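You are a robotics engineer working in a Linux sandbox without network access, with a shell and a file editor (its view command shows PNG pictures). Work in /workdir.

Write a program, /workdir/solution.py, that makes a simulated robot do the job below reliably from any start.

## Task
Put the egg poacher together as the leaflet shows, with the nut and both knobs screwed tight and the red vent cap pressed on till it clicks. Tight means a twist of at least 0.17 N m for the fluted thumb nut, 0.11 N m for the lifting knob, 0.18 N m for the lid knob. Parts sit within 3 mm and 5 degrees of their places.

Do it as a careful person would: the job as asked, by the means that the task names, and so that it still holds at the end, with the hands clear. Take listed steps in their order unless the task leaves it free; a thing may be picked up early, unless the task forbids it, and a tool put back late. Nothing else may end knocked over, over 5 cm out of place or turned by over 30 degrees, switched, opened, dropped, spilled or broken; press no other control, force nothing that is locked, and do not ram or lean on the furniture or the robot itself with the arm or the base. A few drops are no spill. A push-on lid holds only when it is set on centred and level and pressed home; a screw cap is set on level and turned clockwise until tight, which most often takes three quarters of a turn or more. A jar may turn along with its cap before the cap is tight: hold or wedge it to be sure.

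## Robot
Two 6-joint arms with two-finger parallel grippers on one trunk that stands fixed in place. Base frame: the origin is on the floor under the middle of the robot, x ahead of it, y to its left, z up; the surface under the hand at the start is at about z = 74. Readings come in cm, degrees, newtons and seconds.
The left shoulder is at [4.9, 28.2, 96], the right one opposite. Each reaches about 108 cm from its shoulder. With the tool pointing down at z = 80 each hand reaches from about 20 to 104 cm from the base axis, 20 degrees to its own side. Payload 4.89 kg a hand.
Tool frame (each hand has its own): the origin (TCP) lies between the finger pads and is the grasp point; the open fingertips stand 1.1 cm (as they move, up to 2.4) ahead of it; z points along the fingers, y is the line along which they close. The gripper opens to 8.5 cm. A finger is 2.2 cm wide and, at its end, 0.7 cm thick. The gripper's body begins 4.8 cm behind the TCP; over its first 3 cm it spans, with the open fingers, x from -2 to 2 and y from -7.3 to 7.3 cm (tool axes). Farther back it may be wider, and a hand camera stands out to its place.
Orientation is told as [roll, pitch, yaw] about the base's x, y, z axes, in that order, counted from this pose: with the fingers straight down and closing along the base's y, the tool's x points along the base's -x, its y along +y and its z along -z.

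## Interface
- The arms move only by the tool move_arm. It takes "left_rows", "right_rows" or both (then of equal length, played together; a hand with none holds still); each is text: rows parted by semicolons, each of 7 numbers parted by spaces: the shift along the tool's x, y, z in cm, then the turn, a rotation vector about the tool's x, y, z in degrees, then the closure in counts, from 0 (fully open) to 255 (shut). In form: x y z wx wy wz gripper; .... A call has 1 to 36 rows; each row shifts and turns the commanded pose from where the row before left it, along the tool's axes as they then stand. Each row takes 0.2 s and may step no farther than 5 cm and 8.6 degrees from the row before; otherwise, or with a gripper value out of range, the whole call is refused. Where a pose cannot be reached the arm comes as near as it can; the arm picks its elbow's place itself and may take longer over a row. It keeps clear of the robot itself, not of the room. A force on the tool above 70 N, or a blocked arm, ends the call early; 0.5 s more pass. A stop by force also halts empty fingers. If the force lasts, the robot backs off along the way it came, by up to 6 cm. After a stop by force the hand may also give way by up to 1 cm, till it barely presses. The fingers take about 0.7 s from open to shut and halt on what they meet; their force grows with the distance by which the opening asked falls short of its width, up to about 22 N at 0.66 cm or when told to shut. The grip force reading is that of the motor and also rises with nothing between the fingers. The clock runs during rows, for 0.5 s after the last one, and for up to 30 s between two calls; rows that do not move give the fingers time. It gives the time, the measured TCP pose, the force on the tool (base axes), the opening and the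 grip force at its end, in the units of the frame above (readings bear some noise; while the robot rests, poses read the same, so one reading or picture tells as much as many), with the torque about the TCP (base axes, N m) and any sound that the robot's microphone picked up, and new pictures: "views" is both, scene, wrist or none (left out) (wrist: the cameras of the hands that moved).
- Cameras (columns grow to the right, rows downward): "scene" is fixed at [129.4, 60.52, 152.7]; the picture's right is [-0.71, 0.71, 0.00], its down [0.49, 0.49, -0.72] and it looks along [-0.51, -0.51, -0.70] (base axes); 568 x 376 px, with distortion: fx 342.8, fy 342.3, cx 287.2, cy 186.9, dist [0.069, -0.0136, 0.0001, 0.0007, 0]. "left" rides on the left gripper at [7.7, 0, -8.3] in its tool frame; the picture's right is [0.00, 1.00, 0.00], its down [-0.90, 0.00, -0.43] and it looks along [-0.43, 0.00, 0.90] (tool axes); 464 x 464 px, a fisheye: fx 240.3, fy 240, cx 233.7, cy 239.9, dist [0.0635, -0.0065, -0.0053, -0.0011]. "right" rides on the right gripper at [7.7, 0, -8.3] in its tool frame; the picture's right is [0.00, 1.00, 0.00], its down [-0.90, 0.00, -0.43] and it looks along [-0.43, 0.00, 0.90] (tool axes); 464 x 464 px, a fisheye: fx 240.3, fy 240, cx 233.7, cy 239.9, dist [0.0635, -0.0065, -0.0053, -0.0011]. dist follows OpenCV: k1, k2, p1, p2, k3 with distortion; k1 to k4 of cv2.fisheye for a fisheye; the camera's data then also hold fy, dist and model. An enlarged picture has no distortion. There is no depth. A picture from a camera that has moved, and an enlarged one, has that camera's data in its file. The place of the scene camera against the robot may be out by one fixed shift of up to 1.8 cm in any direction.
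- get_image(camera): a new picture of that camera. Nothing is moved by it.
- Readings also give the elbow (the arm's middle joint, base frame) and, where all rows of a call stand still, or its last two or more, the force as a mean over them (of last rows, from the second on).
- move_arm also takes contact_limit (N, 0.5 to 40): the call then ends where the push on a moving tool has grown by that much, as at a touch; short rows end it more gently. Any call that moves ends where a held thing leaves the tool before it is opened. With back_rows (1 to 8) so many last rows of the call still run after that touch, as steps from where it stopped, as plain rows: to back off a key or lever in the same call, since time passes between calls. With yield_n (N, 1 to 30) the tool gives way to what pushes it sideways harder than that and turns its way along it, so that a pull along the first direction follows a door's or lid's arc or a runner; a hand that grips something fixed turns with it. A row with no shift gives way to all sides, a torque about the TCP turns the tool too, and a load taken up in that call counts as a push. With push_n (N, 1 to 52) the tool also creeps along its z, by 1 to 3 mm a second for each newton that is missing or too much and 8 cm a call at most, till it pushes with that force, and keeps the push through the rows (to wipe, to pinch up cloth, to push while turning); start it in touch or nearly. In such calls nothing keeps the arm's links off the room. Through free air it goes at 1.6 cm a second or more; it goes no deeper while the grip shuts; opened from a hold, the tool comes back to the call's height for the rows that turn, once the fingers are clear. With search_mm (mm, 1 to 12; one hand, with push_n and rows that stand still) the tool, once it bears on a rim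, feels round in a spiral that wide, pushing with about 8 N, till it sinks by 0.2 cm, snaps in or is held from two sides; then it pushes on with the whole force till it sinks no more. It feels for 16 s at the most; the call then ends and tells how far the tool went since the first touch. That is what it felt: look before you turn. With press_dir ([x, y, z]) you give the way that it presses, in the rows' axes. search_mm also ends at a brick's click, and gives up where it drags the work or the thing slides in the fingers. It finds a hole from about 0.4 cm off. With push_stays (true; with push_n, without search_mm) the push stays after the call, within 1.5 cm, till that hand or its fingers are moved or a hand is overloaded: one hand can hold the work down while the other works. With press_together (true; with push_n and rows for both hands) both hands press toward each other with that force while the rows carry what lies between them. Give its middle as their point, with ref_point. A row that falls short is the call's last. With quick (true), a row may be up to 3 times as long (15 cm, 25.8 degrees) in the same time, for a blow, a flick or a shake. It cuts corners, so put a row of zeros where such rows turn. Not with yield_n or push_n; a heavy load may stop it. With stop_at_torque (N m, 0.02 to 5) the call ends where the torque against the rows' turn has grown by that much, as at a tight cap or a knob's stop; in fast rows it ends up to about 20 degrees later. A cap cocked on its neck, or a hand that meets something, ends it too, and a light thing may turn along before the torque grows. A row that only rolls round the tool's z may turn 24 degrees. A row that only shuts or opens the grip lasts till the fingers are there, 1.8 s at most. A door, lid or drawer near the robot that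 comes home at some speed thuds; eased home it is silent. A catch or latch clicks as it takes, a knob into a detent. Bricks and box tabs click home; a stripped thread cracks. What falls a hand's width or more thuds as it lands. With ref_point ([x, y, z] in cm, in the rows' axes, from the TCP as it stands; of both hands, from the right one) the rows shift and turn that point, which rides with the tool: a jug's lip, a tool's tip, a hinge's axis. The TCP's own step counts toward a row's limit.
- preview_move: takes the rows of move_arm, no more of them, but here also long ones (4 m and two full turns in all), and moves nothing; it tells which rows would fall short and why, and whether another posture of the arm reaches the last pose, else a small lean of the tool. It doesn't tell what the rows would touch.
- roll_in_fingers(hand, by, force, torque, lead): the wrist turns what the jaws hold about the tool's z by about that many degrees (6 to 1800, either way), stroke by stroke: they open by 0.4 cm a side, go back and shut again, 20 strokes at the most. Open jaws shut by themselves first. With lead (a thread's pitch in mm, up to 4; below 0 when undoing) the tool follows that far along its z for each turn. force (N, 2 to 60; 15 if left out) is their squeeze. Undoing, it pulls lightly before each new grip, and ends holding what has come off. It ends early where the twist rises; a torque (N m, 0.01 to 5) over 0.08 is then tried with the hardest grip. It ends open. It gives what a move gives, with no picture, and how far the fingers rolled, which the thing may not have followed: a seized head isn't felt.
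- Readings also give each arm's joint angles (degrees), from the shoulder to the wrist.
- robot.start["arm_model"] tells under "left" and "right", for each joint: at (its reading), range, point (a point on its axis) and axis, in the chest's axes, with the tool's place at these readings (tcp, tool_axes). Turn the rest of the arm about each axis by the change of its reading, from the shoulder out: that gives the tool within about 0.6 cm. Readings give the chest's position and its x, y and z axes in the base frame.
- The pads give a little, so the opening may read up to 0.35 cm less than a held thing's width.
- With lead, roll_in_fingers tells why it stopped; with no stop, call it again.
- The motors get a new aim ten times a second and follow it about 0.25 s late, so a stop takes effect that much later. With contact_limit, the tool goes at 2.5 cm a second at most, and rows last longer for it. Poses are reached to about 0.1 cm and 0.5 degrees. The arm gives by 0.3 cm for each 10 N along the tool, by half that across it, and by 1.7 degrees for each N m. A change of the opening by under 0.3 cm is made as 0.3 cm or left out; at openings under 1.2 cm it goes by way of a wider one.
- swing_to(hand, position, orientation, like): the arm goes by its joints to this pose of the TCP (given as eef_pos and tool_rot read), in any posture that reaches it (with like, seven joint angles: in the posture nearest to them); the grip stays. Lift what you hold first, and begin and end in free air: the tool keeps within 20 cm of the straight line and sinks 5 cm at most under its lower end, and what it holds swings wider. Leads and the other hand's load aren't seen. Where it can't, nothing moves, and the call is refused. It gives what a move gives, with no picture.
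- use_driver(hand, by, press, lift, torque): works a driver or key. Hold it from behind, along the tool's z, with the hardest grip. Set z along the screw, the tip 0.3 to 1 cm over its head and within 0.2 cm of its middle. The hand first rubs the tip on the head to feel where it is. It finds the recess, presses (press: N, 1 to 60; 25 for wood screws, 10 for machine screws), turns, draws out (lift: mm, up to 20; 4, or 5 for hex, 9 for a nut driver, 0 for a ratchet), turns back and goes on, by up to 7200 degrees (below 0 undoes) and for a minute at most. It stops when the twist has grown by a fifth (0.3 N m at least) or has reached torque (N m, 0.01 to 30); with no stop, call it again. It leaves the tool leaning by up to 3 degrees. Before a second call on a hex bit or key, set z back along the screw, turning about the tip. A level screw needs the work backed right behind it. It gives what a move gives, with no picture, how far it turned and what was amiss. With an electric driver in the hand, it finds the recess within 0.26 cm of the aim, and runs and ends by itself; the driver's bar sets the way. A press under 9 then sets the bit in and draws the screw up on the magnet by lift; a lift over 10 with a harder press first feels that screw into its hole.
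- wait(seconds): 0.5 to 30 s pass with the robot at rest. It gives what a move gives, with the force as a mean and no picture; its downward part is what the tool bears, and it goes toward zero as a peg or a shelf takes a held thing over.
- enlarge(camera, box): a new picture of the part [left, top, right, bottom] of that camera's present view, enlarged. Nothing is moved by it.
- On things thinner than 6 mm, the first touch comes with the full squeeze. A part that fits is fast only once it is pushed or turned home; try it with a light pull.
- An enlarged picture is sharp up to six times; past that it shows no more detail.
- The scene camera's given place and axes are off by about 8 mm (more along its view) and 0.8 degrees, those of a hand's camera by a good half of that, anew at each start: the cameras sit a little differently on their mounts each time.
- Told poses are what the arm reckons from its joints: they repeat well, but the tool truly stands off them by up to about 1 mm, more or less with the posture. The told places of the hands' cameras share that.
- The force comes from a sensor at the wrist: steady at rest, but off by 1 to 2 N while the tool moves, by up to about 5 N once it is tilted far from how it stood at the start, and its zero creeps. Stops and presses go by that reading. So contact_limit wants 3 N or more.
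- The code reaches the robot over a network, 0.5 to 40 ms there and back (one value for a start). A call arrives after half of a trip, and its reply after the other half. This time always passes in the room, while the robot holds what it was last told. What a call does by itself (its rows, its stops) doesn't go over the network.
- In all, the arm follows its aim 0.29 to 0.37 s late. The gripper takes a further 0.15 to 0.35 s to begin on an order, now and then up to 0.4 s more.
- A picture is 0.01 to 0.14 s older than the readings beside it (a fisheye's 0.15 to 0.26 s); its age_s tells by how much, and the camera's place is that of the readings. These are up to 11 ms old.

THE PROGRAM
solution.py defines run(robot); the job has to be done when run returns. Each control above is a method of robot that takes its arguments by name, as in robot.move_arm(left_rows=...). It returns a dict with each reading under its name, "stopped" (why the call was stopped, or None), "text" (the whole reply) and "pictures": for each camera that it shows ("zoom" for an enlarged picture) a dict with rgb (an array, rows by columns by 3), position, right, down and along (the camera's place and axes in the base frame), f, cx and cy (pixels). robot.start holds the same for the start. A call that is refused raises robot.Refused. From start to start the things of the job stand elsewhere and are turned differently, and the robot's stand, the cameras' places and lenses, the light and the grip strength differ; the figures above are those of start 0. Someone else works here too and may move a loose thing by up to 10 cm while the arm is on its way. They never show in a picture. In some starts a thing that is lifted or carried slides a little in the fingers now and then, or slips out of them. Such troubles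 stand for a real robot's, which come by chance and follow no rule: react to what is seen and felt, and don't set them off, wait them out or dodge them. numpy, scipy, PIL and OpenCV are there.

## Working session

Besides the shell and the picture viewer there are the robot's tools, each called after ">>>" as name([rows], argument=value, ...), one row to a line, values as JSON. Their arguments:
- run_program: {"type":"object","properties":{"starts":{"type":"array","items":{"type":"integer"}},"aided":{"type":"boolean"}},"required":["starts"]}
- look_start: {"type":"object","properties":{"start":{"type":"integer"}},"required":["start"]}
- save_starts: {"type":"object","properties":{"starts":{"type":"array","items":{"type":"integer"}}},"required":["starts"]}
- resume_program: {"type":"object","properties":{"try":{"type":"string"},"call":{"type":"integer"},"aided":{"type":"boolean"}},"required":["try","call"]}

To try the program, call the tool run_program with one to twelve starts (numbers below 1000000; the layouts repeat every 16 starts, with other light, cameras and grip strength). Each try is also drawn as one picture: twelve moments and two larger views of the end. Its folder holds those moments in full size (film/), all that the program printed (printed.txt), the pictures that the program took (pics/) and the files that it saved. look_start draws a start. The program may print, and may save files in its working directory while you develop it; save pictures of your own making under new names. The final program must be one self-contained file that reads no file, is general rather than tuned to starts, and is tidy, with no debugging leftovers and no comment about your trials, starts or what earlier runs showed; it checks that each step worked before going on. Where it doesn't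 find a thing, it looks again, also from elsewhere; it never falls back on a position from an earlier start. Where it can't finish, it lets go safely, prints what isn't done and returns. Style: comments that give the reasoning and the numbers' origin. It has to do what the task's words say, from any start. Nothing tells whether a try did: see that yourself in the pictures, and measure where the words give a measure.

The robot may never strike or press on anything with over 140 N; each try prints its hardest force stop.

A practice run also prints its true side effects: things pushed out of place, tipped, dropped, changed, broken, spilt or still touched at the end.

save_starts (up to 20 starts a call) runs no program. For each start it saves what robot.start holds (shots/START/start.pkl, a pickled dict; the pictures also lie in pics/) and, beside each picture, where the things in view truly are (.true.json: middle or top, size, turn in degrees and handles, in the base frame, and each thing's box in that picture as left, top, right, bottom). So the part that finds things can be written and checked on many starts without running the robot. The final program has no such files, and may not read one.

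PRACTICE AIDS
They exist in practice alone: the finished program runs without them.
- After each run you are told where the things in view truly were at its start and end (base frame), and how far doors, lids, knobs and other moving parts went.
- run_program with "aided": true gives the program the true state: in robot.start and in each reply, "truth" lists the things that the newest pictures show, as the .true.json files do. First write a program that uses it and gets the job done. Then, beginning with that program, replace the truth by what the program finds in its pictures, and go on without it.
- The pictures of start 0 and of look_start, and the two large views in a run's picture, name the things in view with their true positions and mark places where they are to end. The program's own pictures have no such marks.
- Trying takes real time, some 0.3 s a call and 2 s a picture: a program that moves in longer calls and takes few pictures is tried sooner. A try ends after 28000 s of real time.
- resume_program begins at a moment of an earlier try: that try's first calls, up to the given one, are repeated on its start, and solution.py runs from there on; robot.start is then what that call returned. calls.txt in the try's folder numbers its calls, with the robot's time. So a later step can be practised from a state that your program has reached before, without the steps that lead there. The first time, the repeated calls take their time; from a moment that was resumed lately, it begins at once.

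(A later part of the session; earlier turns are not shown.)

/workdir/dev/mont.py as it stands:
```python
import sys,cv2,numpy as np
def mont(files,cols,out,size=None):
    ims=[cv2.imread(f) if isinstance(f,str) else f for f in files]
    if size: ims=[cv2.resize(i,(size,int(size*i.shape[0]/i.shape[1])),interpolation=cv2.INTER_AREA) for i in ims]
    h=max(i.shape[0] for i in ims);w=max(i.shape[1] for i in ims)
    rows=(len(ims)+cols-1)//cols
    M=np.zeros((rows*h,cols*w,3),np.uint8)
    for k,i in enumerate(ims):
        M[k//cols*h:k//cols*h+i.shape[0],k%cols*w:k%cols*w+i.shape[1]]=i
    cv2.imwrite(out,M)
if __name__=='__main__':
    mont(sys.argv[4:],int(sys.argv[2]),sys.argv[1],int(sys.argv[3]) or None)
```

>>> run_program(starts=[32,33,34,35,36,46])

```text
start 32: the program ran to its end; ended at 644 s after 416 calls; force stops 0; side effects: none; picture: runs/018_start32/film.png
truly, at the start (base frame, cm): poacher pan middle [79.6, 0.1, 77.5], turned 95.0 degrees; pan handle middle [99.6, 29.5, 74.8], turned 104.0 degrees; three-armed trivet middle [54.4, 38.8, 76.9], turned -8.0 degrees; cup plate middle [54.9, -39.3, 74.9], turned -82.0 degrees; poaching cup middle [63.6, -4.1, 76.4], turned -2.0 degrees; poaching cup middle [82.0, 24.0, 76.4], turned -59.0 degrees; poaching cup middle [75.6, 37.6, 76.4], turned 1.0 degrees; poaching cup middle [91.2, 49.1, 76.4], turned -158.0 degrees; poacher lid middle [97.4, -27.1, 77.4], turned -101.0 degrees; finger guard middle [68.6, -19.4, 74.6], turned -118.0 degrees; fluted thumb nut middle [73.6, 17.3, 75.2], turned 156.0 degrees; lifting knob middle [100.4, 10.6, 75.2], turned -27.0 degrees; lid knob middle [81.4, -26.5, 75.5], turned -168.0 degrees; vent cap middle [71.9, 24.3, 74.8],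 turned 58.0 degrees; leaflet middle [49.1, -1.0, 87.3], turned 90.0 degrees
truly, at the end (base frame, cm): poacher pan middle [79.7, 0.1, 77.5], turned 95.0 degrees; pan handle middle [73.4, 15.2, 75.3], turned 94.0 degrees; three-armed trivet middle [54.4, 38.8, 76.9], turned -8.0 degrees; cup plate middle [54.9, -39.3, 74.9], turned -82.0 degrees; poaching cup middle [63.6, -4.1, 76.4], turned -2.0 degrees; poaching cup middle [82.0, 24.0, 76.4], turned -59.0 degrees; poaching cup middle [75.6, 37.6, 76.4], turned 1.0 degrees; poaching cup middle [91.2, 49.1, 76.4], turned -158.0 degrees; poacher lid middle [97.4, -27.1, 77.4], turned -101.0 degrees; finger guard middle [68.6, -19.4, 74.6], turned -118.0 degrees; fluted thumb nut middle [78.5, 12.2, 75.1], turned -66.0 degrees; lifting knob middle [100.4, 10.6, 75.2], turned -27.0 degrees; lid knob middle [81.4, -26.5, 75.5], turned -168.0 degrees; vent cap middle [65.6, 24.8, 74.8], turned 43.0 degrees
the handle does not go in
the handle does not go in
the handle does not go in
the handle does not go in
the nut has slipped out of the fingers
no way was found to bring the nut in
no way was found to bring the nut in
no way was found to bring the nut in
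no way was found to bring the nut in
no way was found to bring the nut in
Not done: the nut could not be fitted

start 33: the program ran to its end; ended at 250 s after 140 calls; force stops 0; side effects: none; picture: runs/018_start33/film.png
truly, at the start (base frame, cm): poacher pan middle [69.0, 2.8, 77.5], turned 90.0 degrees; pan handle middle [82.5, 28.3, 74.8], turned -26.0 degrees; three-armed trivet middle [40.6, 35.6, 76.9], turned 91.0 degrees; cup plate middle [53.3, -34.4, 74.9], turned -77.0 degrees; poaching cup middle [66.1, 19.5, 76.4], turned -180.0 degrees; poaching cup middle [63.5, 32.4, 76.4], turned -81.0 degrees; poaching cup middle [71.1, 48.9, 76.4], turned -65.0 degrees; poaching cup middle [52.1, 52.3, 76.4], turned 41.0 degrees; poacher lid middle [83.3, -25.4, 77.4], turned -49.0 degrees; finger guard middle [59.7, -16.2, 74.6], turned 89.0 degrees; fluted thumb nut middle [88.3, 13.0, 75.2], turned 138.0 degrees; lifting knob middle [82.5, 40.1, 75.2], turned -172.0 degrees; lid knob middle [71.1, -45.3, 75.5], turned -76.0 degrees; vent cap middle [72.3, 37.1, 74.8], turned 174.0 degrees; leaflet middle [40.4, 2.5, 87.3], turned 92.0 degrees
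truly, at the end (base frame, cm): poacher pan middle [69.0, 2.8, 77.5], turned 90.0 degrees; pan handle middle [82.5, 28.3, 74.8], turned -26.0 degrees; three-armed trivet middle [40.6, 35.6, 76.9], turned 91.0 degrees; cup plate middle [53.3, -34.4, 74.9], turned -77.0 degrees; poaching cup middle [66.3, 19.8, 76.4], turned 177.0 degrees; poaching cup middle [63.5, 32.4, 76.4], turned -81.0 degrees; poaching cup middle [71.1, 48.9, 76.4], turned -65.0 degrees; poaching cup middle [52.1, 52.3, 76.4], turned 41.0 degrees; poacher lid middle [83.3, -25.4, 77.4], turned -49.0 degrees; finger guard middle [59.7, -16.2, 74.6], turned 89.0 degrees; fluted thumb nut middle [88.3, 13.0, 75.2], turned 138.0 degrees; lifting knob middle [82.5, 40.1, 75.2], turned -172.0 degrees; lid knob middle [71.1, -45.3, 75.5], turned -76.0 degrees; vent cap middle [72.3, 37.1, 74.8], turned 174.0 degrees
the cup was not gripped
the cup was not gripped
the cup was not gripped
the cup was not gripped
the cup was not gripped
the cup was not gripped
Not done: the handle could not be fitted

start 34: the program ran to its end; ended at 169 s after 115 calls; force stops 0; side effects: none; picture: runs/018_start34/film.png
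truly, at the start (base frame, cm): poacher pan middle [84.0, -7.2, 77.5], turned 90.0 degrees; pan handle middle [93.3, 18.4, 74.8], turned 81.0 degrees; three-armed trivet middle [59.8, 34.4, 76.9], turned 36.0 degrees; cup plate middle [59.8, -49.6, 74.9], turned 2.0 degrees; poaching cup middle [71.8, 3.7, 76.4], turned 169.0 degrees; poaching cup middle [107.1, 12.6, 76.4], turned 153.0 degrees; poaching cup middle [80.5, 23.6, 76.4], turned -163.0 degrees; poaching cup middle [85.8, 45.6, 76.4], turned 56.0 degrees; poacher lid middle [94.7, -38.0, 77.4], turned -104.0 degrees; finger guard middle [71.8, -30.0, 74.6], turned 153.0 degrees; fluted thumb nut middle [79.7, 12.6, 75.2], turned -29.0 degrees; lifting knob middle [68.6, 15.5, 75.2], turned -127.0 degrees; lid knob middle [78.4, -42.4, 75.5], turned 12.0 degrees; vent cap middle [97.0, -7.1, 74.8], turned 41.0 degrees; leaflet middle [54.8, -3.1, 87.3], turned 91.0 degrees
truly, at the end (base frame, cm): poacher pan middle [84.0, -7.2, 77.5], turned 90.0 degrees; pan handle middle [83.2, 10.0, 74.8], turned 80.0 degrees; three-armed trivet middle [59.8, 34.4, 76.9], turned 36.0 degrees; cup plate middle [59.8, -49.6, 74.9], turned 2.0 degrees; poaching cup middle [71.8, 3.7, 76.4], turned 169.0 degrees; poaching cup middle [107.1, 12.6, 76.4], turned 153.0 degrees; poaching cup middle [80.5, 23.6, 76.4], turned -163.0 degrees; poaching cup middle [85.8, 45.6, 76.4], turned 56.0 degrees; poacher lid middle [94.7, -38.0, 77.4], turned -104.0 degrees; finger guard middle [71.8, -30.0, 74.6], turned 153.0 degrees; fluted thumb nut middle [79.6, 12.5, 75.2], turned -27.0 degrees; lifting knob middle [68.6, 15.5, 75.2], turned -127.0 degrees; lid knob middle [78.4, -42.4, 75.5], turned 12.0 degrees; vent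 cap middle [97.0, -7.1, 74.8], turned 41.0 degrees
no way was found to bring the nut in
no way was found to bring the nut in
no way was found to bring the nut in
no way was found to bring the nut in
no way was found to bring the nut in
no way was found to bring the nut in
Not done: the nut could not be fitted

start 35: the program ran to its end; ended at 376 s after 240 calls; force stops 0; side effects: none; picture: runs/018_start35/film.png
truly, at the start (base frame, cm): poacher pan middle [74.0, -2.2, 77.5], turned 90.0 degrees; pan handle middle [74.6, 22.2, 74.8], turned -96.0 degrees; three-armed trivet middle [49.5, 37.1, 76.9], turned 50.0 degrees; cup plate middle [48.9, -39.0, 74.9], turned 92.0 degrees; poaching cup middle [61.2, 9.0, 76.4], turned 149.0 degrees; poaching cup middle [82.0, 23.2, 76.4], turned -179.0 degrees; poaching cup middle [99.5, 22.3, 76.4], turned -179.0 degrees; poaching cup middle [62.8, 20.3, 76.4], turned -166.0 degrees; poacher lid middle [85.1, -31.3, 77.4], turned -9.0 degrees; finger guard middle [66.3, -23.8, 74.6], turned 58.0 degrees; fluted thumb nut middle [81.4, 16.1, 75.2], turned -133.0 degrees; lifting knob middle [87.3, 7.2, 75.2], turned 140.0 degrees; lid knob middle [80.6, -49.0, 75.5], turned 111.0 degrees; vent cap middle [91.7, 8.3, 74.8], turned -4.0 degrees; leaflet middle [44.1, -1.0, 87.3], turned 90.0 degrees
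truly, at the end (base frame, cm): poacher pan middle [74.0, -2.2, 77.5], turned 90.0 degrees; pan handle middle [79.5, 16.3, 74.8], turned 114.0 degrees; three-armed trivet middle [49.5, 37.1, 76.9], turned 50.0 degrees; cup plate middle [48.9, -39.0, 74.9], turned 92.0 degrees; poaching cup middle [61.2, 9.0, 76.4], turned 149.0 degrees; poaching cup middle [82.0, 23.2, 76.4], turned -179.0 degrees; poaching cup middle [99.5, 22.3, 76.4], turned -179.0 degrees; poaching cup middle [62.8, 20.3, 76.4], turned -166.0 degrees; poacher lid middle [85.1, -31.3, 77.4], turned -9.0 degrees; finger guard middle [66.3, -23.8, 74.6], turned 58.0 degrees; fluted thumb nut middle [82.3, 16.5, 75.2], turned -130.0 degrees; lifting knob middle [87.3, 7.2, 75.2], turned 140.0 degrees; lid knob middle [80.6, -49.0, 75.5], turned 111.0 degrees; vent cap middle [91.7, 8.3, 74.8], turned -4.0 degrees
the nut was not gripped
the nut is not where it was
the nut is not where it was
the nut was not gripped
the nut was not gripped
the nut is not where it was
Not done: the nut could not be fitted

start 36: the program ran to its end; ended at 1018 s after 521 calls; force stops 0; side effects: none; picture: runs/018_start36/film.png
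truly, at the start (base frame, cm): poacher pan middle [69.0, 7.8, 77.5], turned 90.0 degrees; pan handle middle [80.1, 32.7, 74.8], turned 71.0 degrees; three-armed trivet middle [44.6, 50.2, 76.9], turned 155.0 degrees; cup plate middle [42.7, -29.6, 74.9], turned -124.0 degrees; poaching cup middle [58.8, 26.3, 76.4], turned 134.0 degrees; poaching cup middle [69.1, 25.6, 76.4], turned 92.0 degrees; poaching cup middle [60.8, 41.1, 76.4], turned -98.0 degrees; poaching cup middle [74.4, 49.0, 76.4], turned 25.0 degrees; poacher lid middle [72.5, -19.5, 77.4], turned -30.0 degrees; finger guard middle [62.7, -10.5, 74.6], turned 63.0 degrees; fluted thumb nut middle [88.2, 9.7, 75.2], turned 10.0 degrees; lifting knob middle [66.6, 54.1, 75.2], turned 76.0 degrees; lid knob middle [69.6, -37.5, 75.5], turned -137.0 degrees; vent cap middle [88.5, 0.3, 74.8], turned -129.0 degrees; leaflet middle [40.8, 7.3, 87.3], turned 90.0 degrees
truly, at the end (base frame, cm): poacher pan middle [69.0, 7.8, 77.5], turned 90.0 degrees; pan handle middle [70.9, 23.6, 74.8], turned 122.0 degrees; three-armed trivet middle [67.2, 5.0, 77.4], turned 90.0 degrees; cup plate middle [69.2, 5.0, 78.6], turned -90.0 degrees; poaching cup middle [72.9, 8.7, 77.8], turned 44.0 degrees; poaching cup middle [65.5, 8.8, 77.8], turned 135.0 degrees; poaching cup middle [65.5, 1.4, 77.8], turned -135.0 degrees; poaching cup middle [72.9, 1.3, 77.8], turned -44.0 degrees; poacher lid middle [69.1, 5.1, 83.7], turned 90.0 degrees; finger guard middle [69.1, 5.0, 85.8], turned 80.0 degrees; fluted thumb nut middle [69.0, 18.6, 81.4], turned 19.0 degrees; lifting knob middle [69.2, 5.0, 80.8], turned 64.0 degrees; lid knob middle [69.1, 5.1, 87.9], turned -96.0 degrees; vent cap middle [88.5, 0.3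, 74.8], turned -129.0 degrees
the cup is not where it was
the cup was not gripped
the hand met something
the hand met something
the hand met something
the hand met something
the hand met something
the hand met something
Not done: the vent cap could not be fitted

start 46: the program crashed; ended at 978 s after 491 calls; force stops 0; side effects: none; picture: runs/018_start46/film.png
truly, at the start (base frame, cm): poacher pan middle [67.2, -4.6, 77.5], turned 91.0 degrees; pan handle middle [85.8, 1.5, 74.8], turned -77.0 degrees; three-armed trivet middle [37.7, 32.0, 76.9], turned 4.0 degrees; cup plate middle [43.9, -44.5, 74.9], turned -146.0 degrees; poaching cup middle [52.0, 6.1, 76.4], turned 169.0 degrees; poaching cup middle [52.3, 32.9, 76.4], turned -105.0 degrees; poaching cup middle [73.3, 17.3, 76.4], turned -88.0 degrees; poaching cup middle [81.1, 45.8, 76.4], turned -70.0 degrees; poacher lid middle [76.5, -38.7, 77.4], turned -168.0 degrees; finger guard middle [50.0, -6.5, 74.6], turned -161.0 degrees; fluted thumb nut middle [60.0, 40.8, 75.2], turned 67.0 degrees; lifting knob middle [61.1, 23.5, 75.2], turned 26.0 degrees; lid knob middle [65.3, -57.6, 75.5], turned -107.0 degrees; vent cap middle [56.0, 16.0, 74.8], turned -112.0 degrees; leaflet middle [34.3, -3.3, 87.3], turned 90.0 degrees
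truly, at the end (base frame, cm): poacher pan middle [67.2, -4.6, 77.5], turned 91.0 degrees; pan handle middle [66.9, 11.4, 79.4], turned 91.0 degrees; three-armed trivet middle [68.4, -5.7, 77.4], turned -29.0 degrees; cup plate middle [67.5, -7.5, 78.6], turned -89.0 degrees; poaching cup middle [63.9, -3.8, 77.8], turned 135.0 degrees; poaching cup middle [63.9, -11.2, 77.8], turned -132.0 degrees; poaching cup middle [71.3, -11.1, 77.8], turned -44.0 degrees; poaching cup middle [71.3, -3.8, 77.8], turned 46.0 degrees; poacher lid middle [67.2, -7.6, 83.7], turned -34.0 degrees; finger guard middle [67.2, -7.6, 85.8], turned 58.0 degrees; fluted thumb nut middle [67.0, 6.2, 81.4], turned 35.0 degrees; lifting knob middle [67.5, -7.5, 80.8], turned 45.0 degrees; lid knob middle [67.2, -7.6, 87.9], turned 46.0 degrees; vent cap middle [77.1, -2.0, 74.9], turned -146.0 degrees; leaflet middle [34.3, -3.3, 87.3], turned 90.0 degrees
the vent cap was not gripped
the vent cap did not click
Traceback (most recent call last):
  File "solution.py", line 2001, in run
    _run(robot)
    ~~~~^^^^^^^
  File "solution.py", line 1893, in run
    fitter.assemble()
    ~~~~~~~~~~~~~~~^^
  File "solution.py", line 1881, in assemble
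    self.do_step(step)
    ~~~~~~~~~~~~^^^^^^
  File "solution.py", line 1979, in do_step
    return _do(W,step)
  File "solution.py", line 1833, in do_step
    hand, seat = self.fetch(step)
                 ~~~~~~~~~~^^^^^^
  File "solution.py", line 1946, in g
    try: r=f(self,*a,**k)
           ~^^^^^^^^^^^^^
  File "solution.py", line 1686, in fetch
    part, move, final = self.next_move(step)
                        ~~~~~~~~~~~~~~^^^^^^
  File "solution.py", line 1676, in next_move
    for other in sorted(self.parts, key=lambda other: flat_gap(other.pose, parts[0].pose)):
                 ~~~~~~^^^^^^^^^^^^^^^^^^^^^^^^^^^^^^^^^^^^^^^^^^^^^^^^^^^^^^^^^^^^^^^^^^^
  File "solution.py", line 1676, in <lambda>
    for other in sorted(self.parts, key=lambda other: flat_gap(other.pose, parts[0].pose)):
                                                                           ~~~~~^^^
IndexError: list index out of range
```

```bash
cd /workdir; cat > dev/lg.sh <<'EOF'
#!/bin/bash
# lg.sh run from to : trace lines between STEP from and STEP to
awk -v a="$2" -v b="$3" '/^STEP/{s=$2+0; on=(s>=a&&s<=b)} on' /workdir/runs/$1/log.txt | if [ -z "$4" ]; then grep -v "^  #"; else grep -v "enlarge\|get_image"; fi | cut -c1-${W:-170}
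EOF
chmod +x dev/lg.sh; for s in 34 35 36 46; do echo == $s; dev/lg.sh 018_start$s 0 0 | tail -9; done; dev/lg.sh 018_start34 0 0 all | tail -22
```

```text
== 34
see insert pan (83.99 -9.97 73.97 y94.2 t0.0) moved [0.01 0.02 0.00 0.00 0.00 1.41] share 0.60
LOWERED handle left 2.32 push 1.3 (4s)
see see_hold handle (83.20 1.04 83.13 y94.0 t0.3) moved [-0.02 0.01 0.05 -0.00 0.25 0.09] share 0.76
slid 0.06 hold vs grip [-0.00 0.04 0.04 0.10 -0.42 -0.19] (1s)
see insert pan (83.99 -9.99 73.97 y96.2 t0.0) moved [-0.01 -0.01 0.00 0.00 0.00 2.01] share 0.58
LOWERED handle left -0.12 push 0.2 (8s)
see inspect pan (83.95 -9.90 73.97 y95.8 t0.0) moved [0.09 0.04 0.00 0.00 0.00 -0.40] share 0.56
see inspect handle (80.36 1.48 78.57 y83.6 t0.0) moved [0.59 2.42 0.00 0.00 0.00 -12.15] share 0.25
INSPECT handle [0.59 2.42 0.00 0.00 0.00 -12.15] 0.25 free [0.60 2.42 -0.05 0.02 0.09 -12.24] 0.26 (4s)
== 35
see take handle (75.43 29.93 73.89 y-96.4 t0.0) moved [0.02 -0.02 0.00 0.00 0.00 -0.07] share 0.91
hold vs grip [-0.02 0.02 0.02 -0.01 0.00 0.06] bias [-0.01 -0.00 -0.02 -0.01 0.08 -0.05] (16s)
see see_hold handle (74.20 6.09 83.06 y89.6 t0.7) moved [-0.07 -0.01 0.08 -0.01 0.56 -0.08] share 0.80
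slid 0.12 hold vs grip [-0.06 0.04 -0.00 -0.01 -0.56 -0.02] (1s)
see insert pan (74.15 -4.83 73.89 y89.5 t0.0) moved [0.04 0.02 0.00 0.00 0.00 -0.40] share 0.52
LOWERED handle left -0.14 push 3.5 (9s)
see inspect pan (74.13 -4.85 73.89 y90.3 t0.0) moved [-0.02 0.02 0.00 0.00 0.00 0.82] share 0.79
see inspect handle (73.21 6.70 78.49 y87.2 t0.0) moved [0.45 0.85 0.00 0.00 0.00 -3.11] share 0.25
INSPECT handle [0.45 0.85 0.00 0.00 0.00 -3.11] 0.25 free [0.37 0.94 0.20 -0.05 -0.43 -2.89] 0.28 (4s)
== 36
see take handle (77.68 25.30 73.96 y71.2 t0.0) moved [0.01 -0.01 0.00 0.00 0.00 -0.50] share 0.95
hold vs grip [-0.05 0.01 0.02 -0.10 0.00 -0.47] bias [-0.01 0.00 -0.01 -0.00 0.08 -0.00] (12s)
see see_hold handle (69.00 15.80 83.00 y89.4 t0.4) moved [0.01 -0.02 -0.05 0.00 -0.13 -0.30] share 0.90
slid 0.11 hold vs grip [-0.05 0.08 -0.01 -0.10 0.14 -0.78] (1s)
see insert pan (68.95 5.34 73.96 y88.5 t0.0) moved [0.58 0.04 0.00 0.00 0.00 -1.39] share 0.44
LOWERED handle left -0.15 push 3.5 (9s)
see inspect pan (69.16 5.06 73.96 y90.5 t0.0) moved [-0.28 -0.22 0.00 0.00 0.00 2.03] share 0.78
see inspect handle (68.57 16.37 78.56 y91.2 t0.0) moved [0.21 0.49 0.00 0.00 0.00 0.73] share 0.25
INSPECT handle [0.21 0.49 0.00 0.00 0.00 0.73] 0.25 free [0.22 0.49 0.01 -0.03 0.09 0.79] 0.24 (4s)
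== 46
see take handle (84.03 9.13 73.94 y-77.1 t0.0) moved [0.02 0.01 0.00 0.00 0.00 -0.20] share 0.84
hold vs grip [-0.02 0.08 -0.00 0.10 -0.20 -0.36] bias [-0.02 0.00 0.05 -0.00 0.28 -0.01] (18s)
see see_hold handle (66.94 3.78 83.02 y91.4 t0.3) moved [0.04 0.01 0.01 0.00 0.11 0.18] share 0.67
slid 0.08 hold vs grip [0.03 0.05 -0.00 0.10 -0.31 -0.19] (1s)
see insert pan (67.22 -7.32 73.94 y91.5 t0.0) moved [-0.02 -0.02 0.00 0.00 0.00 0.11] share 0.93
LOWERED handle left -0.01 push 1.3 (9s)
see inspect pan (67.20 -7.34 73.94 y91.0 t0.0) moved [-0.02 0.03 0.00 0.00 0.00 -0.57] share 0.71
see inspect handle (67.05 3.63 78.54 y93.1 t0.0) moved [-0.13 -0.04 0.00 0.00 0.00 2.16] share 0.75
INSPECT handle [-0.13 -0.04 0.00 0.00 0.00 2.16] 0.75 free [-0.17 -0.05 -0.05 1.26 1.25 1.88] 0.81 (4s)
  #96 t133.5 move_arm5  l p[83.02 8.61 85.77] r[0.1 0.0 92.9] F[0.4 0.4 -1.4] T[-0.07 0.06 -0.01] op2.59 
  #97 t134.8 move_arm3  l p[83.02 8.61 85.74] r[0.1 0.0 92.9] F[0.0 0.3 -1.4] T[-0.06 0.01 0.0] op2.59 
see see_hold handle (83.41 1.12 83.11 y92.6 t0.4) moved [0.03 0.01 0.04 -0.00 0.23 0.01] share 0.81
slid 0.06 hold vs grip [0.01 0.06 0.03 0.10 -0.18 -0.28] (1s)
see insert pan (83.99 -9.97 73.97 y94.2 t0.0) moved [0.01 0.02 0.00 0.00 0.00 1.41] share 0.60
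  #101 t136.6 move_arm4  l p[82.66 8.57 84.05] r[-0.2 -0.3 94.7] F[0.2 0.6 -0.7] T[-0.1 0.02 0.01] op2.59 
  #102 t138.8 move_arm31 {'contact_limit': 4.0} l p[82.67 8.62 83.58] r[-0.2 -0.2 94.8] F[0.2 0.6 0.6] T[-0.09 0.01 0.01] op2.59 stopped in row 9 (left hand): the force o
LOWERED handle left 2.32 push 1.3 (4s)
  #103 t140.5 move_arm5  l p[82.68 8.6 85.77] r[-0.2 -0.3 94.7] F[0.0 0.0 -1.7] T[-0.02 0.01 -0.01] op2.59 
  #104 t141.8 move_arm3  l p[82.63 8.53 85.75] r[-0.2 -0.3 94.2] F[0.1 0.6 -1.3] T[-0.1 0.02 0.02] op2.59 
see see_hold handle (83.20 1.04 83.13 y94.0 t0.3) moved [-0.02 0.01 0.05 -0.00 0.25 0.09] share 0.76
slid 0.06 hold vs grip [-0.00 0.04 0.04 0.10 -0.42 -0.19] (1s)
see insert pan (83.99 -9.99 73.97 y96.2 t0.0) moved [-0.01 -0.01 0.00 0.00 0.00 2.01] share 0.58
  #108 t143.7 move_arm5  l p[81.82 8.46 84.04] r[-0.1 -0.3 96.3] F[0.1 0.5 -0.6] T[-0.08 0.02 -0.01] op2.59 
  #109 t150.7 move_arm31 {'contact_limit': 4.0} l p[81.78 8.53 81.1] r[0.1 -0.3 96.1] F[-0.1 0.1 -0.4] T[-0.05 0.0 0.01] op2.59 stopped in row 31 (left hand): the force o
LOWERED handle left -0.12 push 0.2 (8s)
  #110 t152.7 move_arm5  l p[81.78 8.52 81.22] r[0.1 -0.3 96.1] F[-0.2 0.1 0.3] T[-0.04 -0.01 0.0] op4.16 
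  #111 t155.0 move_arm8  l p[81.79 8.46 86.19] r[0.1 -0.2 96.1] F[-0.1 0.2 -0.3] T[-0.05 0.0 0.0] op4.16 
  #112 t160.1 move_arm22  l p[77.59 10.57 97.21] r[0.3 -0.2 -23.5] F[0.1 0.0 -0.3] T[-0.02 0.02 0.01] op8.48 
see inspect pan (83.95 -9.90 73.97 y95.8 t0.0) moved [0.09 0.04 0.00 0.00 0.00 -0.40] share 0.56
see inspect handle (80.36 1.48 78.57 y83.6 t0.0) moved [0.59 2.42 0.00 0.00 0.00 -12.15] share 0.25
INSPECT handle [0.59 2.42 0.00 0.00 0.00 -12.15] 0.25 free [0.60 2.42 -0.05 0.02 0.09 -12.24] 0.26 (4s)
```

```bash
cd /workdir && python3 dev/mont.py pics/m.png 4 464 $(ls runs/018_start34/ov_*insert*.jpg | head -2) $(ls runs/018_start35/ov_*insert*.jpg | head -2) $(ls runs/018_start36/ov_*insert*.jpg | head -2) $(ls runs/018_start46/ov_*insert*.jpg | head -2)
```

```text
(no output)
```

View /workdir/pics/m.png

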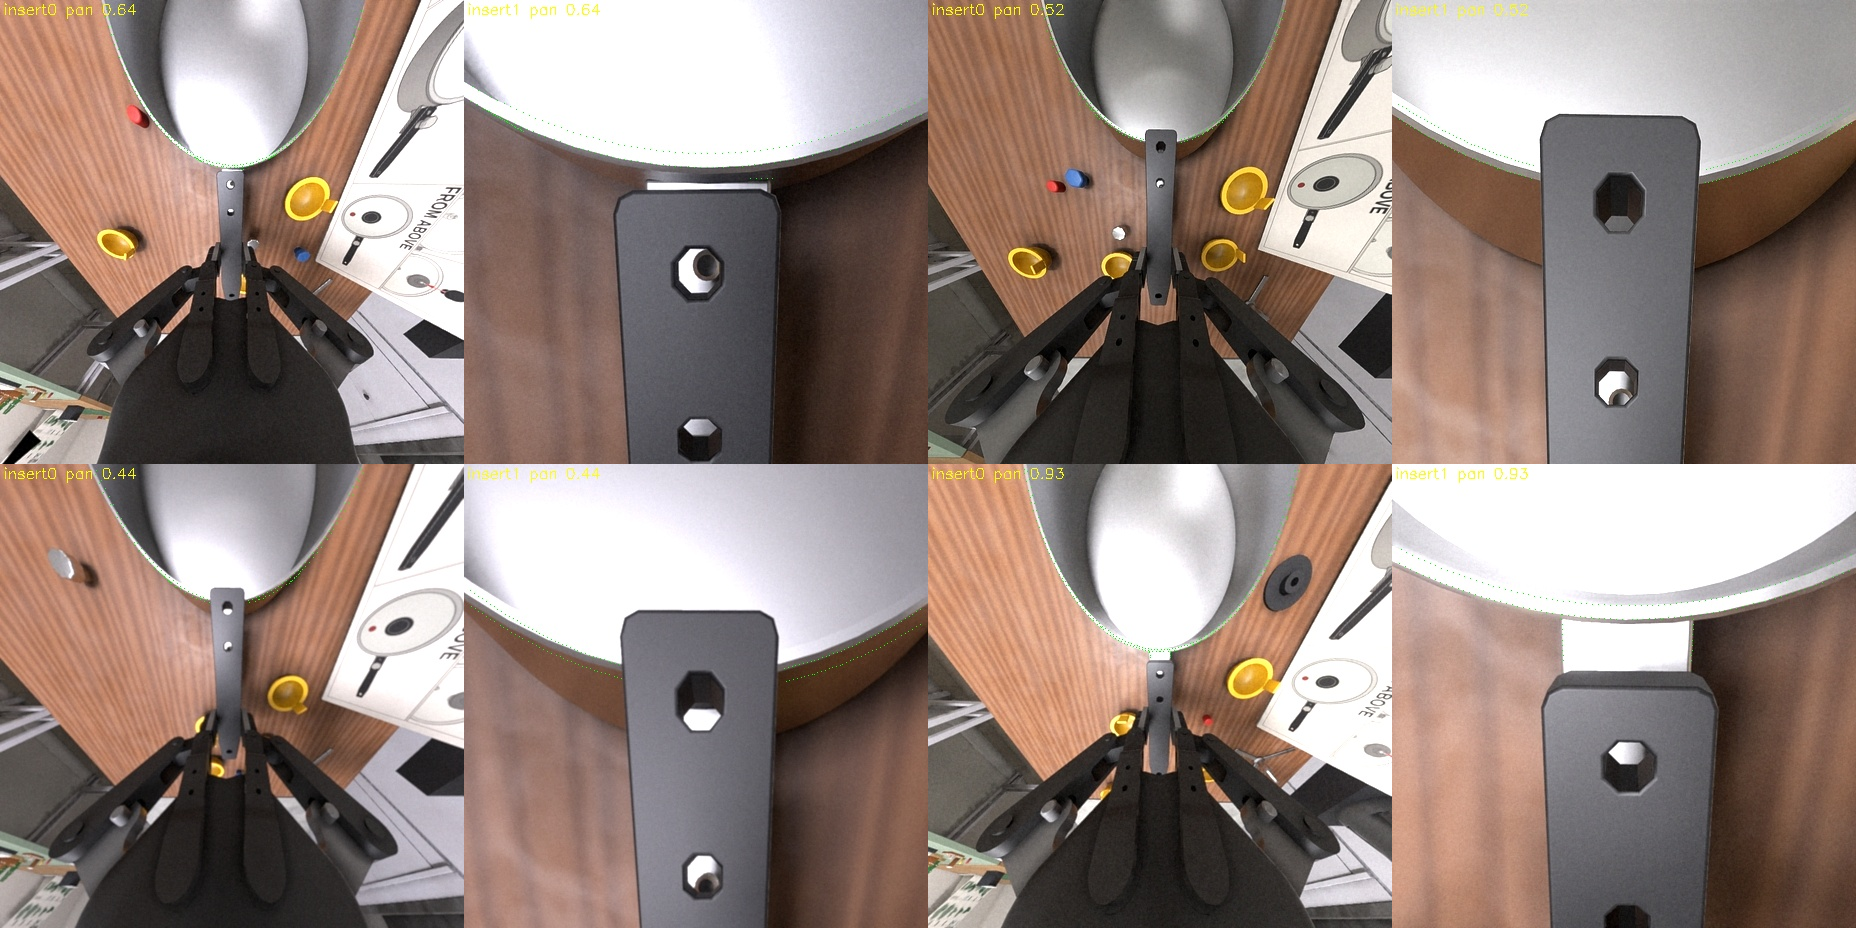

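```bash
cd /workdir && W=260 dev/lg.sh 018_start35 0 0 all | grep -B3 -A2 LOWERED; W=260 dev/lg.sh 018_start36 0 0 all | grep -B2 -A2 LOWERED; echo; W=200 dev/lg.sh 018_start33 0 0 all | head -16; grep SURVEY runs/018_start3*/log.txt | sed 's/SURVEY \(table [0-9.]*\).*mounts/\1/'; python3 dev/mont.py pics/m.png 4 464 $(ls runs/018_start33/ov_*take*.jpg | head -2) $(ls runs/018_start35/ov_*inspect*.jpg | head -2)
```

```text
see insert pan (74.15 -4.83 73.89 y89.5 t0.0) moved [0.04 0.02 0.00 0.00 0.00 -0.40] share 0.52
  #87 t138.3 move_arm4  l p[74.29 16.36 84.1] r[-0.1 5.6 89.7] F[-0.3 -0.2 -1.4] T[0.04 -0.05 0.0] op2.7 
  #88 t145.1 move_arm31 {'contact_limit': 4.0} l p[74.3 16.43 81.07] r[-0.1 5.9 89.7] F[-0.6 0.4 2.1] T[-0.19 -0.05 -0.01] op2.74 
LOWERED handle left -0.14 push 3.5 (9s)
  #89 t146.0 move_arm1  l p[74.29 16.42 81.08] r[-0.1 5.7 89.7] F[-0.1 0.4 0.8] T[-0.09 -0.02 0.02] op2.74 
  #90 t148.0 move_arm5  l p[74.29 16.42 81.08] r[-0.1 5.7 89.7] F[-0.4 0.2 0.6] T[-0.02 -0.06 0.0] op4.29 
  #91 t138.1 move_arm5  l p[69.36 26.49 84.05] r[-0.2 0.1 89.4] F[-0.2 -0.5 -1.0] T[0.1 -0.04 0.01] op2.72 
  #92 t144.9 move_arm31 {'contact_limit': 4.0} l p[69.38 26.46 81.07] r[-0.2 0.4 89.4] F[0.2 -0.3 2.5] T[-0.13 0.01 0.04] op2.72 
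LOWERED handle left -0.15 push 3.5 (9s)
  #93 t145.8 move_arm1  l p[69.38 26.46 81.07] r[-0.2 0.4 89.4] F[-0.1 -0.2 2.4] T[-0.12 0.0 0.02] op2.72 
  #94 t147.9 move_arm5  l p[69.38 26.44 80.98] r[0.1 0.0 89.4] F[0.2 -0.1 0.1] T[0.02 0.01 0.01] op4.19 

STEP 0 handle call 73 t 92.1
TAKE cup (66.33 19.47 74.02 y179.8 t0.0) left cost 0.0 width 6.8 fits False
  #74 t108.4 move_arm24  l p[66.38 19.47 82.31] r[0.1 0.2 -14.9] F[-0.2 0.5 -0.7] T[-0.06 -0.02 -0.01] op8.51 
see take cup (66.24 19.58 74.02 y179.6 t0.0) moved [0.09 -0.11 0.00 0.00 0.00 -0.23] share 0.96
  #76 t110.3 move_arm3  l p[66.28 19.61 81.25] r[0.1 0.2 -15.4] F[-0.6 0.2 0.3] T[-0.03 -0.06 -0.01] op8.51 
  #77 t112.8 move_arm9 {'contact_limit': 6.0} l p[66.25 19.59 77.17] r[-0.2 -0.2 -15.4] F[-0.9 0.5 -0.3] T[-0.1 -0.12 0.01] op8.51 
  #78 t115.1 move_arm5  l p[66.29 19.6 77.31] r[-0.2 -0.2 -15.4] F[-0.5 0.1 1.9] T[-0.04 -0.09 0.0] op6.17 
  #79 t117.1 move_arm5  l p[66.29 19.59 77.19] r[-0.2 -0.2 -15.4] F[-0.4 0.2 -0.4] T[-0.06 -0.06 0.0] op8.35 
  #80 t119.2 move_arm7  l p[66.16 19.63 82.19] r[0.0 0.1 -15.4] F[-0.7 0.3 -0.7] T[-0.04 -0.08 -0.03] op8.35 
TROUBLE in take : the cup was not gripped
FIND cup
  #81 t122.2 move_arm11  l p[60.4 21.75 98.34] r[0.3 -0.1 -20.6] F[-0.3 0.1 -1.0] T[-0.01 -0.04 -0.01] op8.35 
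scan  (0s)
  #83 t126.1 move_arm16  l p[60.56 13.03 103.67] r[0.1 -0.2 49.7] F[-0.6 0.5 -0.4] T[-0.07 -0.06 0.01] op8.35 
scan cup(66.33 19.54 74.02 y179.0 t0.0)0.84 (1s)
see find_again cup (66.33 19.54 74.02 y179.0 t0.0) moved [-0.00 0.00 0.00 0.00 0.00 -0.01] share 0.99
runs/018_start32/log.txt:table 73.95 [-0.11 0.21 0.22 0.21 0.08 -0.04] [-0.68 0.17 0.23 0.12 0.11 -0.06] (122s)
runs/018_start33/log.txt:table 74.02 [-0.18 0.02 -1.03 0.22 -0.62 0.14] [0.08 -0.09 -0.55 0.61 0.16 0.21] (109s)
runs/018_start34/log.txt:table 73.97 [0.19 0.16 -1.11 -0.42 -0.36 0.11] [0.11 -0.18 0.47 0.10 -0.04 -0.37] (116s)
runs/018_start35/log.txt:table 73.89 [-0.05 -0.25 0.43 0.18 0.31 -0.99] [-0.07 0.03 0.17 -0.07 0.55 -0.20] (117s)
runs/018_start36/log.txt:table 73.96 [0.33 -0.06 -0.21 -0.64 0.11 0.38] [0.43 -0.23 0.40 -0.08 -0.03 -0.43] (122s)
```

View /workdir/pics/m.png

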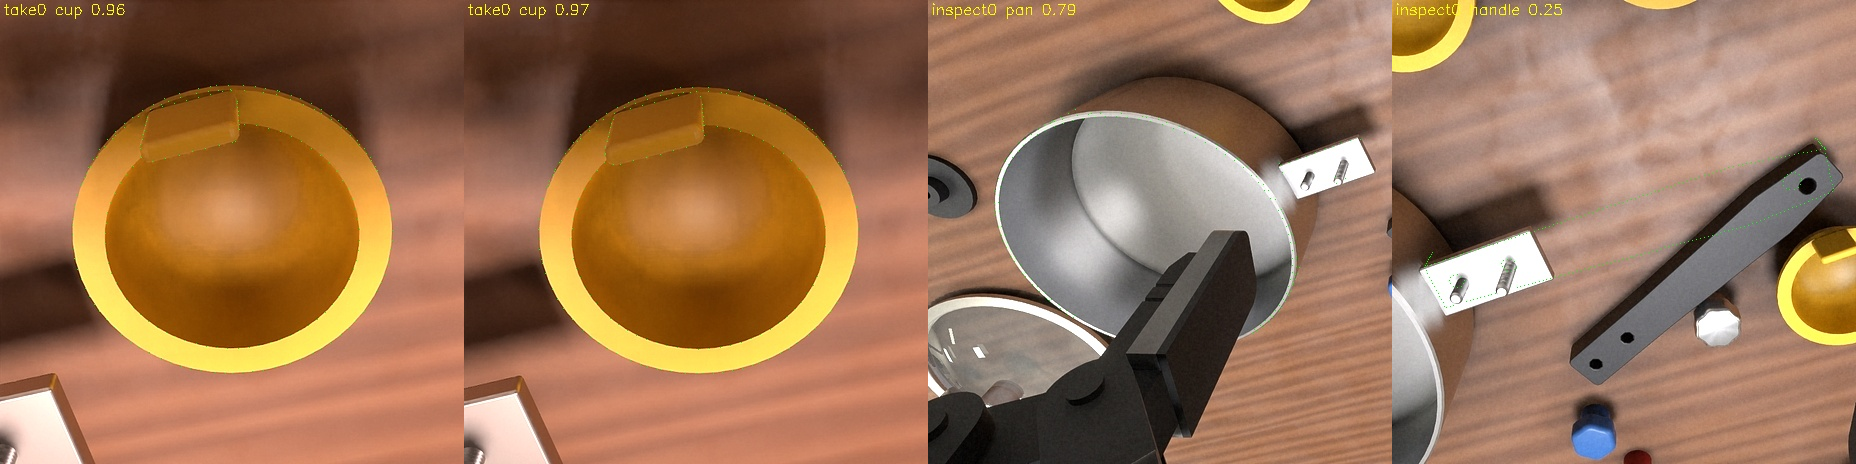

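```bash
cd /workdir && W=150 dev/lg.sh 018_start46 4 12 | grep -v "^see take\|^hold vs\|see see_hold\|^see inspect [^p]\|^scan"; echo; W=150 dev/lg.sh 018_start36 9 12 | grep -v "^see take\|^hold vs\|see see_hold\|^see inspect [^p]\|^scan" | head -48
```

```text
STEP 4 lifting knob call 213 t 391.4
TAKE lifting knob (61.10 23.61 73.94 y-3.9 t0.0) left cost 0.0 width 2.5 fits True
slid 0.03 hold vs grip [-0.04 0.02 0.01 -0.20 -0.11 -0.36] (1s)
see insert plate (67.44 -7.38 77.59 y91.6 t0.0) moved [0.12 -0.07 0.00 0.00 0.00 -0.14] share 0.73
LOWERED lifting knob left 0.76 push 0.1 (5s)
SCREW
TIGHTEN zero 0.0
TIGHT True (4s)
SQUARE
see square_up plate (67.55 -7.39 77.59 y96.1 t0.0) moved [-0.02 -0.11 0.00 0.00 0.00 4.45] share 0.83
see inspect plate (67.57 -7.41 77.59 y90.6 t0.0) moved [-0.01 -0.02 0.00 0.00 0.00 -0.28] share 0.89
INSPECT lifting knob [0.01 0.09 0.00 0.00 0.00 -14.83] 0.93 free [0.02 0.10 0.04 -0.19 0.03 -15.41] 0.94 (2s)
STEP 5 cup call 283 t 545.7
TAKE cup (73.33 17.36 73.94 y-87.3 t0.0) left cost 0.0 width 1.8 fits True
slid 0.04 hold vs grip [-0.11 0.02 -0.00 0.10 0.12 -0.53] (1s)
see insert plate (67.55 -7.35 77.59 y90.5 t0.0) moved [0.05 0.03 0.00 0.00 0.00 -0.05] share 0.75
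LOWERED cup left 0.06 push 0.0 (12s)
see inspect plate (67.58 -7.38 77.59 y90.7 t0.0) moved [-0.03 -0.03 0.00 0.00 0.00 0.14] share 0.89
INSPECT cup [0.07 0.03 0.00 0.00 0.00 0.14] 0.79 free [0.04 0.02 0.07 0.11 -0.38 0.27] 0.95 (3s)
STEP 6 cup call 301 t 578.7
TAKE cup (81.19 46.00 73.94 y-69.0 t0.0) left cost 0.0 width 1.8 fits True
slid 0.02 hold vs grip [-0.09 0.04 -0.01 0.20 0.13 -0.32] (1s)
see insert plate (67.54 -7.40 77.59 y90.6 t0.0) moved [-0.02 0.03 0.00 0.00 0.00 -0.02] share 0.92
LOWERED cup left 0.11 push 0.4 (11s)
see inspect plate (67.57 -7.40 77.59 y90.4 t0.0) moved [0.00 -0.03 0.00 0.00 0.00 -0.27] share 0.93
INSPECT cup [0.04 -0.11 0.00 0.00 0.00 1.20] 0.91 free [0.06 -0.08 0.07 -0.05 -0.29 0.87] 0.98 (4s)
STEP 7 cup call 319 t 617.4
TAKE cup (52.36 33.06 73.94 y-104.9 t0.0) left cost 0.0 width 1.8 fits True
slid 0.17 hold vs grip [0.03 0.21 0.08 -0.10 -0.67 -0.28] (1s)
see insert plate (67.55 -7.35 77.59 y90.7 t0.0) moved [0.04 0.02 0.00 0.00 0.00 0.35] share 0.87
LOWERED cup left 0.16 push -0.2 (11s)
see inspect plate (67.59 -7.38 77.59 y90.7 t0.0) moved [-0.02 -0.04 0.00 0.00 0.00 -0.05] share 0.89
INSPECT cup [0.01 0.00 0.00 0.00 0.00 2.19] 0.88 free [0.01 -0.01 0.08 0.13 -0.13 2.29] 0.99 (4s)
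STEP 8 cup call 337 t 654.1
TAKE cup (52.04 6.22 73.94 y169.4 t0.0) right cost 0.0 width 1.8 fits True
slid 0.06 hold vs grip [0.02 -0.07 0.05 0.10 0.19 0.25] (1s)
see insert plate (67.59 -7.44 77.59 y91.7 t0.0) moved [-0.06 -0.00 0.00 0.00 0.00 1.04] share 0.83
LOWERED cup left 0.09 push 0.8 (10s)
see inspect plate (67.53 -7.51 77.59 y92.0 t0.0) moved [-0.07 0.07 0.00 0.00 0.00 0.32] share 0.97
INSPECT cup [-0.05 -0.14 0.00 0.00 0.00 -1.32] 0.97 free [-0.05 -0.16 -0.03 -0.05 -0.02 -1.31] 0.98 (4s)
STEP 9 lid call 356 t 697.9
TAKE lid (76.67 -38.74 73.94 y101.8 t0.0) right cost 0.0 width 2.6 fits True
slid 0.05 hold vs grip [0.00 0.03 0.03 -0.10 -0.01 0.14] (1s)
see insert pan (67.22 -7.75 73.94 y91.5 t0.0) moved [-0.40 -0.06 0.00 0.00 0.00 0.62] share 0.75
LOWERED lid left 0.48 push -0.3 (7s)
slid 0.16 hold vs grip [-0.03 0.04 0.01 -0.10 0.80 0.14] (1s)
see insert pan (67.19 -7.64 73.94 y91.4 t0.0) moved [0.11 0.03 0.00 0.00 0.00 -0.04] share 0.72
LOWERED lid left -0.04 push 1.4 (10s)
INSPECT lid [0.06 0.01 0.00 0.00 0.00 0.32] 0.83 free [0.04 0.01 0.03 -0.02 -0.11 0.36] 0.84 (3s)
STEP 10 finger guard call 382 t 747.2
TAKE finger guard (50.06 -6.38 73.94 y0.4 t0.0) right cost 0.0 width 2.2 fits True
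slid 0.06 hold vs grip [-0.06 -0.01 -0.03 0.10 -0.09 -0.58] (1s)
see insert lid (67.28 -7.63 80.24 y1.2 t0.0) moved [0.04 -0.01 0.00 0.00 0.00 -0.55] share 0.75
LOWERED finger guard left 0.03 push 0.8 (15s)
INSPECT finger guard [0.09 0.02 0.00 0.00 0.00 -0.40] 0.81 free [0.10 0.03 -0.03 0.19 -0.39 -0.58] 0.80 (3s)
STEP 11 lid knob call 400 t 778.5
TAKE lid knob (65.51 -57.62 73.94 y0.2 t0.0) right cost 0.0 width 4.0 fits True
slid 0.06 hold vs grip [-0.11 0.01 0.00 -0.00 -0.13 -0.29] (1s)
see insert lid (67.30 -7.66 80.24 y1.6 t0.0) moved [-0.00 -0.03 0.00 0.00 0.00 -0.28] share 0.76
LOWERED lid knob left 0.66 push 0.7 (8s)
SCREW
TIGHTEN zero -0.01
TIGHT True (12s)
SQUARE
see square_up lid (67.15 -7.64 80.24 y1.9 t0.0) moved [-0.15 0.02 0.00 0.00 0.00 0.31] share 0.75
INSPECT lid knob [-0.03 0.01 0.00 0.00 0.00 0.65] 0.99 free [0.02 0.03 -0.05 0.27 -0.73 0.83] 0.99 (4s)
STEP 12 vent cap call 455 t 899.8
TAKE vent cap (56.01 16.15 73.94 y0.0 t0.0) right cost 0.0 width 1.8 fits True
TROUBLE in take : the vent cap was not gripped
FIND vent cap
see find_again vent cap (62.81 22.07 73.94 y-1.0 t0.0) moved [-0.03 -0.03 0.00 0.00 0.00 -1.92] share 1.00
FOUND (62.81 22.07 73.94 y-1.0 t0.0) (3s)
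STEP 12 vent cap call 465 t 917.3
TAKE vent cap (62.81 22.07 73.94 y-1.0 t0.0) left cost 0.0 width 1.8 fits True
slid 0.03 hold vs grip [-0.00 0.02 0.04 0.10 0.25 0.15] (1s)
see insert lid (67.33 -7.51 80.24 y3.2 t0.0) moved [0.10 0.14 0.00 0.00 0.00 -1.75] share 0.54
LOWERED vent cap left -0.32 push 0.6 (7s)
PRESS
TROUBLE in press_cap : the vent cap did not click

STEP 9 lid call 389 t 749.9
TAKE lid (72.68 -19.38 73.96 y-119.9 t0.0) right cost 0.0 width 2.6 fits True
slid 0.10 hold vs grip [-0.07 0.03 0.09 0.20 0.09 -0.26] (1s)
see insert pan (69.04 5.00 73.96 y90.2 t0.0) moved [-0.02 -0.17 0.00 0.00 0.00 -1.09] share 0.78
LOWERED lid left 0.07 push 2.7 (8s)
INSPECT lid [0.03 0.06 0.00 0.00 0.00 0.45] 0.84 free [0.02 0.06 0.04 0.05 0.09 0.51] 0.83 (3s)
STEP 10 finger guard call 408 t 795.2
TAKE finger guard (62.82 -10.44 73.96 y-1.7 t0.0) right cost 0.0 width 2.2 fits True
slid 0.05 hold vs grip [-0.04 0.03 0.04 -0.00 0.15 0.43] (1s)
see insert lid (69.12 5.06 80.26 y0.9 t0.0) moved [0.04 -0.01 0.00 0.00 0.00 0.20] share 0.70
LOWERED finger guard left 0.10 push 0.5 (11s)
INSPECT finger guard [0.10 0.01 0.00 0.00 0.00 -0.15] 0.81 free [0.09 0.01 0.03 0.25 -0.15 -0.07] 0.81 (3s)
STEP 11 lid knob call 426 t 826.3
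TAKE lid knob (69.60 -37.39 73.96 y0.3 t0.0) right cost 0.0 width 4.0 fits True
slid 0.06 hold vs grip [0.01 0.02 0.04 0.10 0.26 -0.27] (1s)
see insert lid (69.09 5.03 80.26 y0.6 t0.0) moved [0.02 -0.01 0.00 0.00 0.00 -0.27] share 0.81
LOWERED lid knob left 0.58 push 1.1 (9s)
SCREW
TIGHTEN zero 0.0
TIGHT True (15s)
SQUARE
see square_up lid (69.17 5.05 80.26 y-3.5 t0.0) moved [0.08 0.02 0.00 0.00 0.00 -4.04] share 0.90
INSPECT lid knob [0.01 0.01 0.00 0.00 0.00 0.22] 1.00 free [0.02 0.01 0.02 0.30 -0.39 0.52] 0.99 (5s)
STEP 12 vent cap call 486 t 958.0
TAKE vent cap (88.50 0.55 73.96 y-0.4 t0.0) right cost 0.2 width 1.8 fits True
TROUBLE in take : the hand met something
STEP 12 vent cap call 491 t 967.5
TAKE vent cap (88.46 0.28 73.96 y-1.9 t0.0) right cost 0.2 width 1.8 fits True
TROUBLE in take : the hand met something
STEP 12 vent cap call 496 t 974.9
TAKE vent cap (88.46 0.27 73.96 y-3.8 t0.0) right cost 0.2 width 1.8 fits True
TROUBLE in take : the hand met something
STEP 12 vent cap call 502 t 984.4
TAKE vent cap (88.49 0.28 73.96 y-2.3 t0.0) right cost 0.2 width 1.8 fits True
TROUBLE in take : the hand met something
STEP 12 vent cap call 507 t 992.5
TAKE vent cap (88.47 0.28 73.96 y-5.0 t0.0) right cost 0.2 width 1.8 fits True
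TROUBLE in take : the hand met something
STEP 12 vent cap call 513 t 1001.5
TAKE vent cap (88.47 0.22 73.96 y-6.3 t0.0) right cost 0.2 width 1.8 fits True
TROUBLE in take : the hand met something
```

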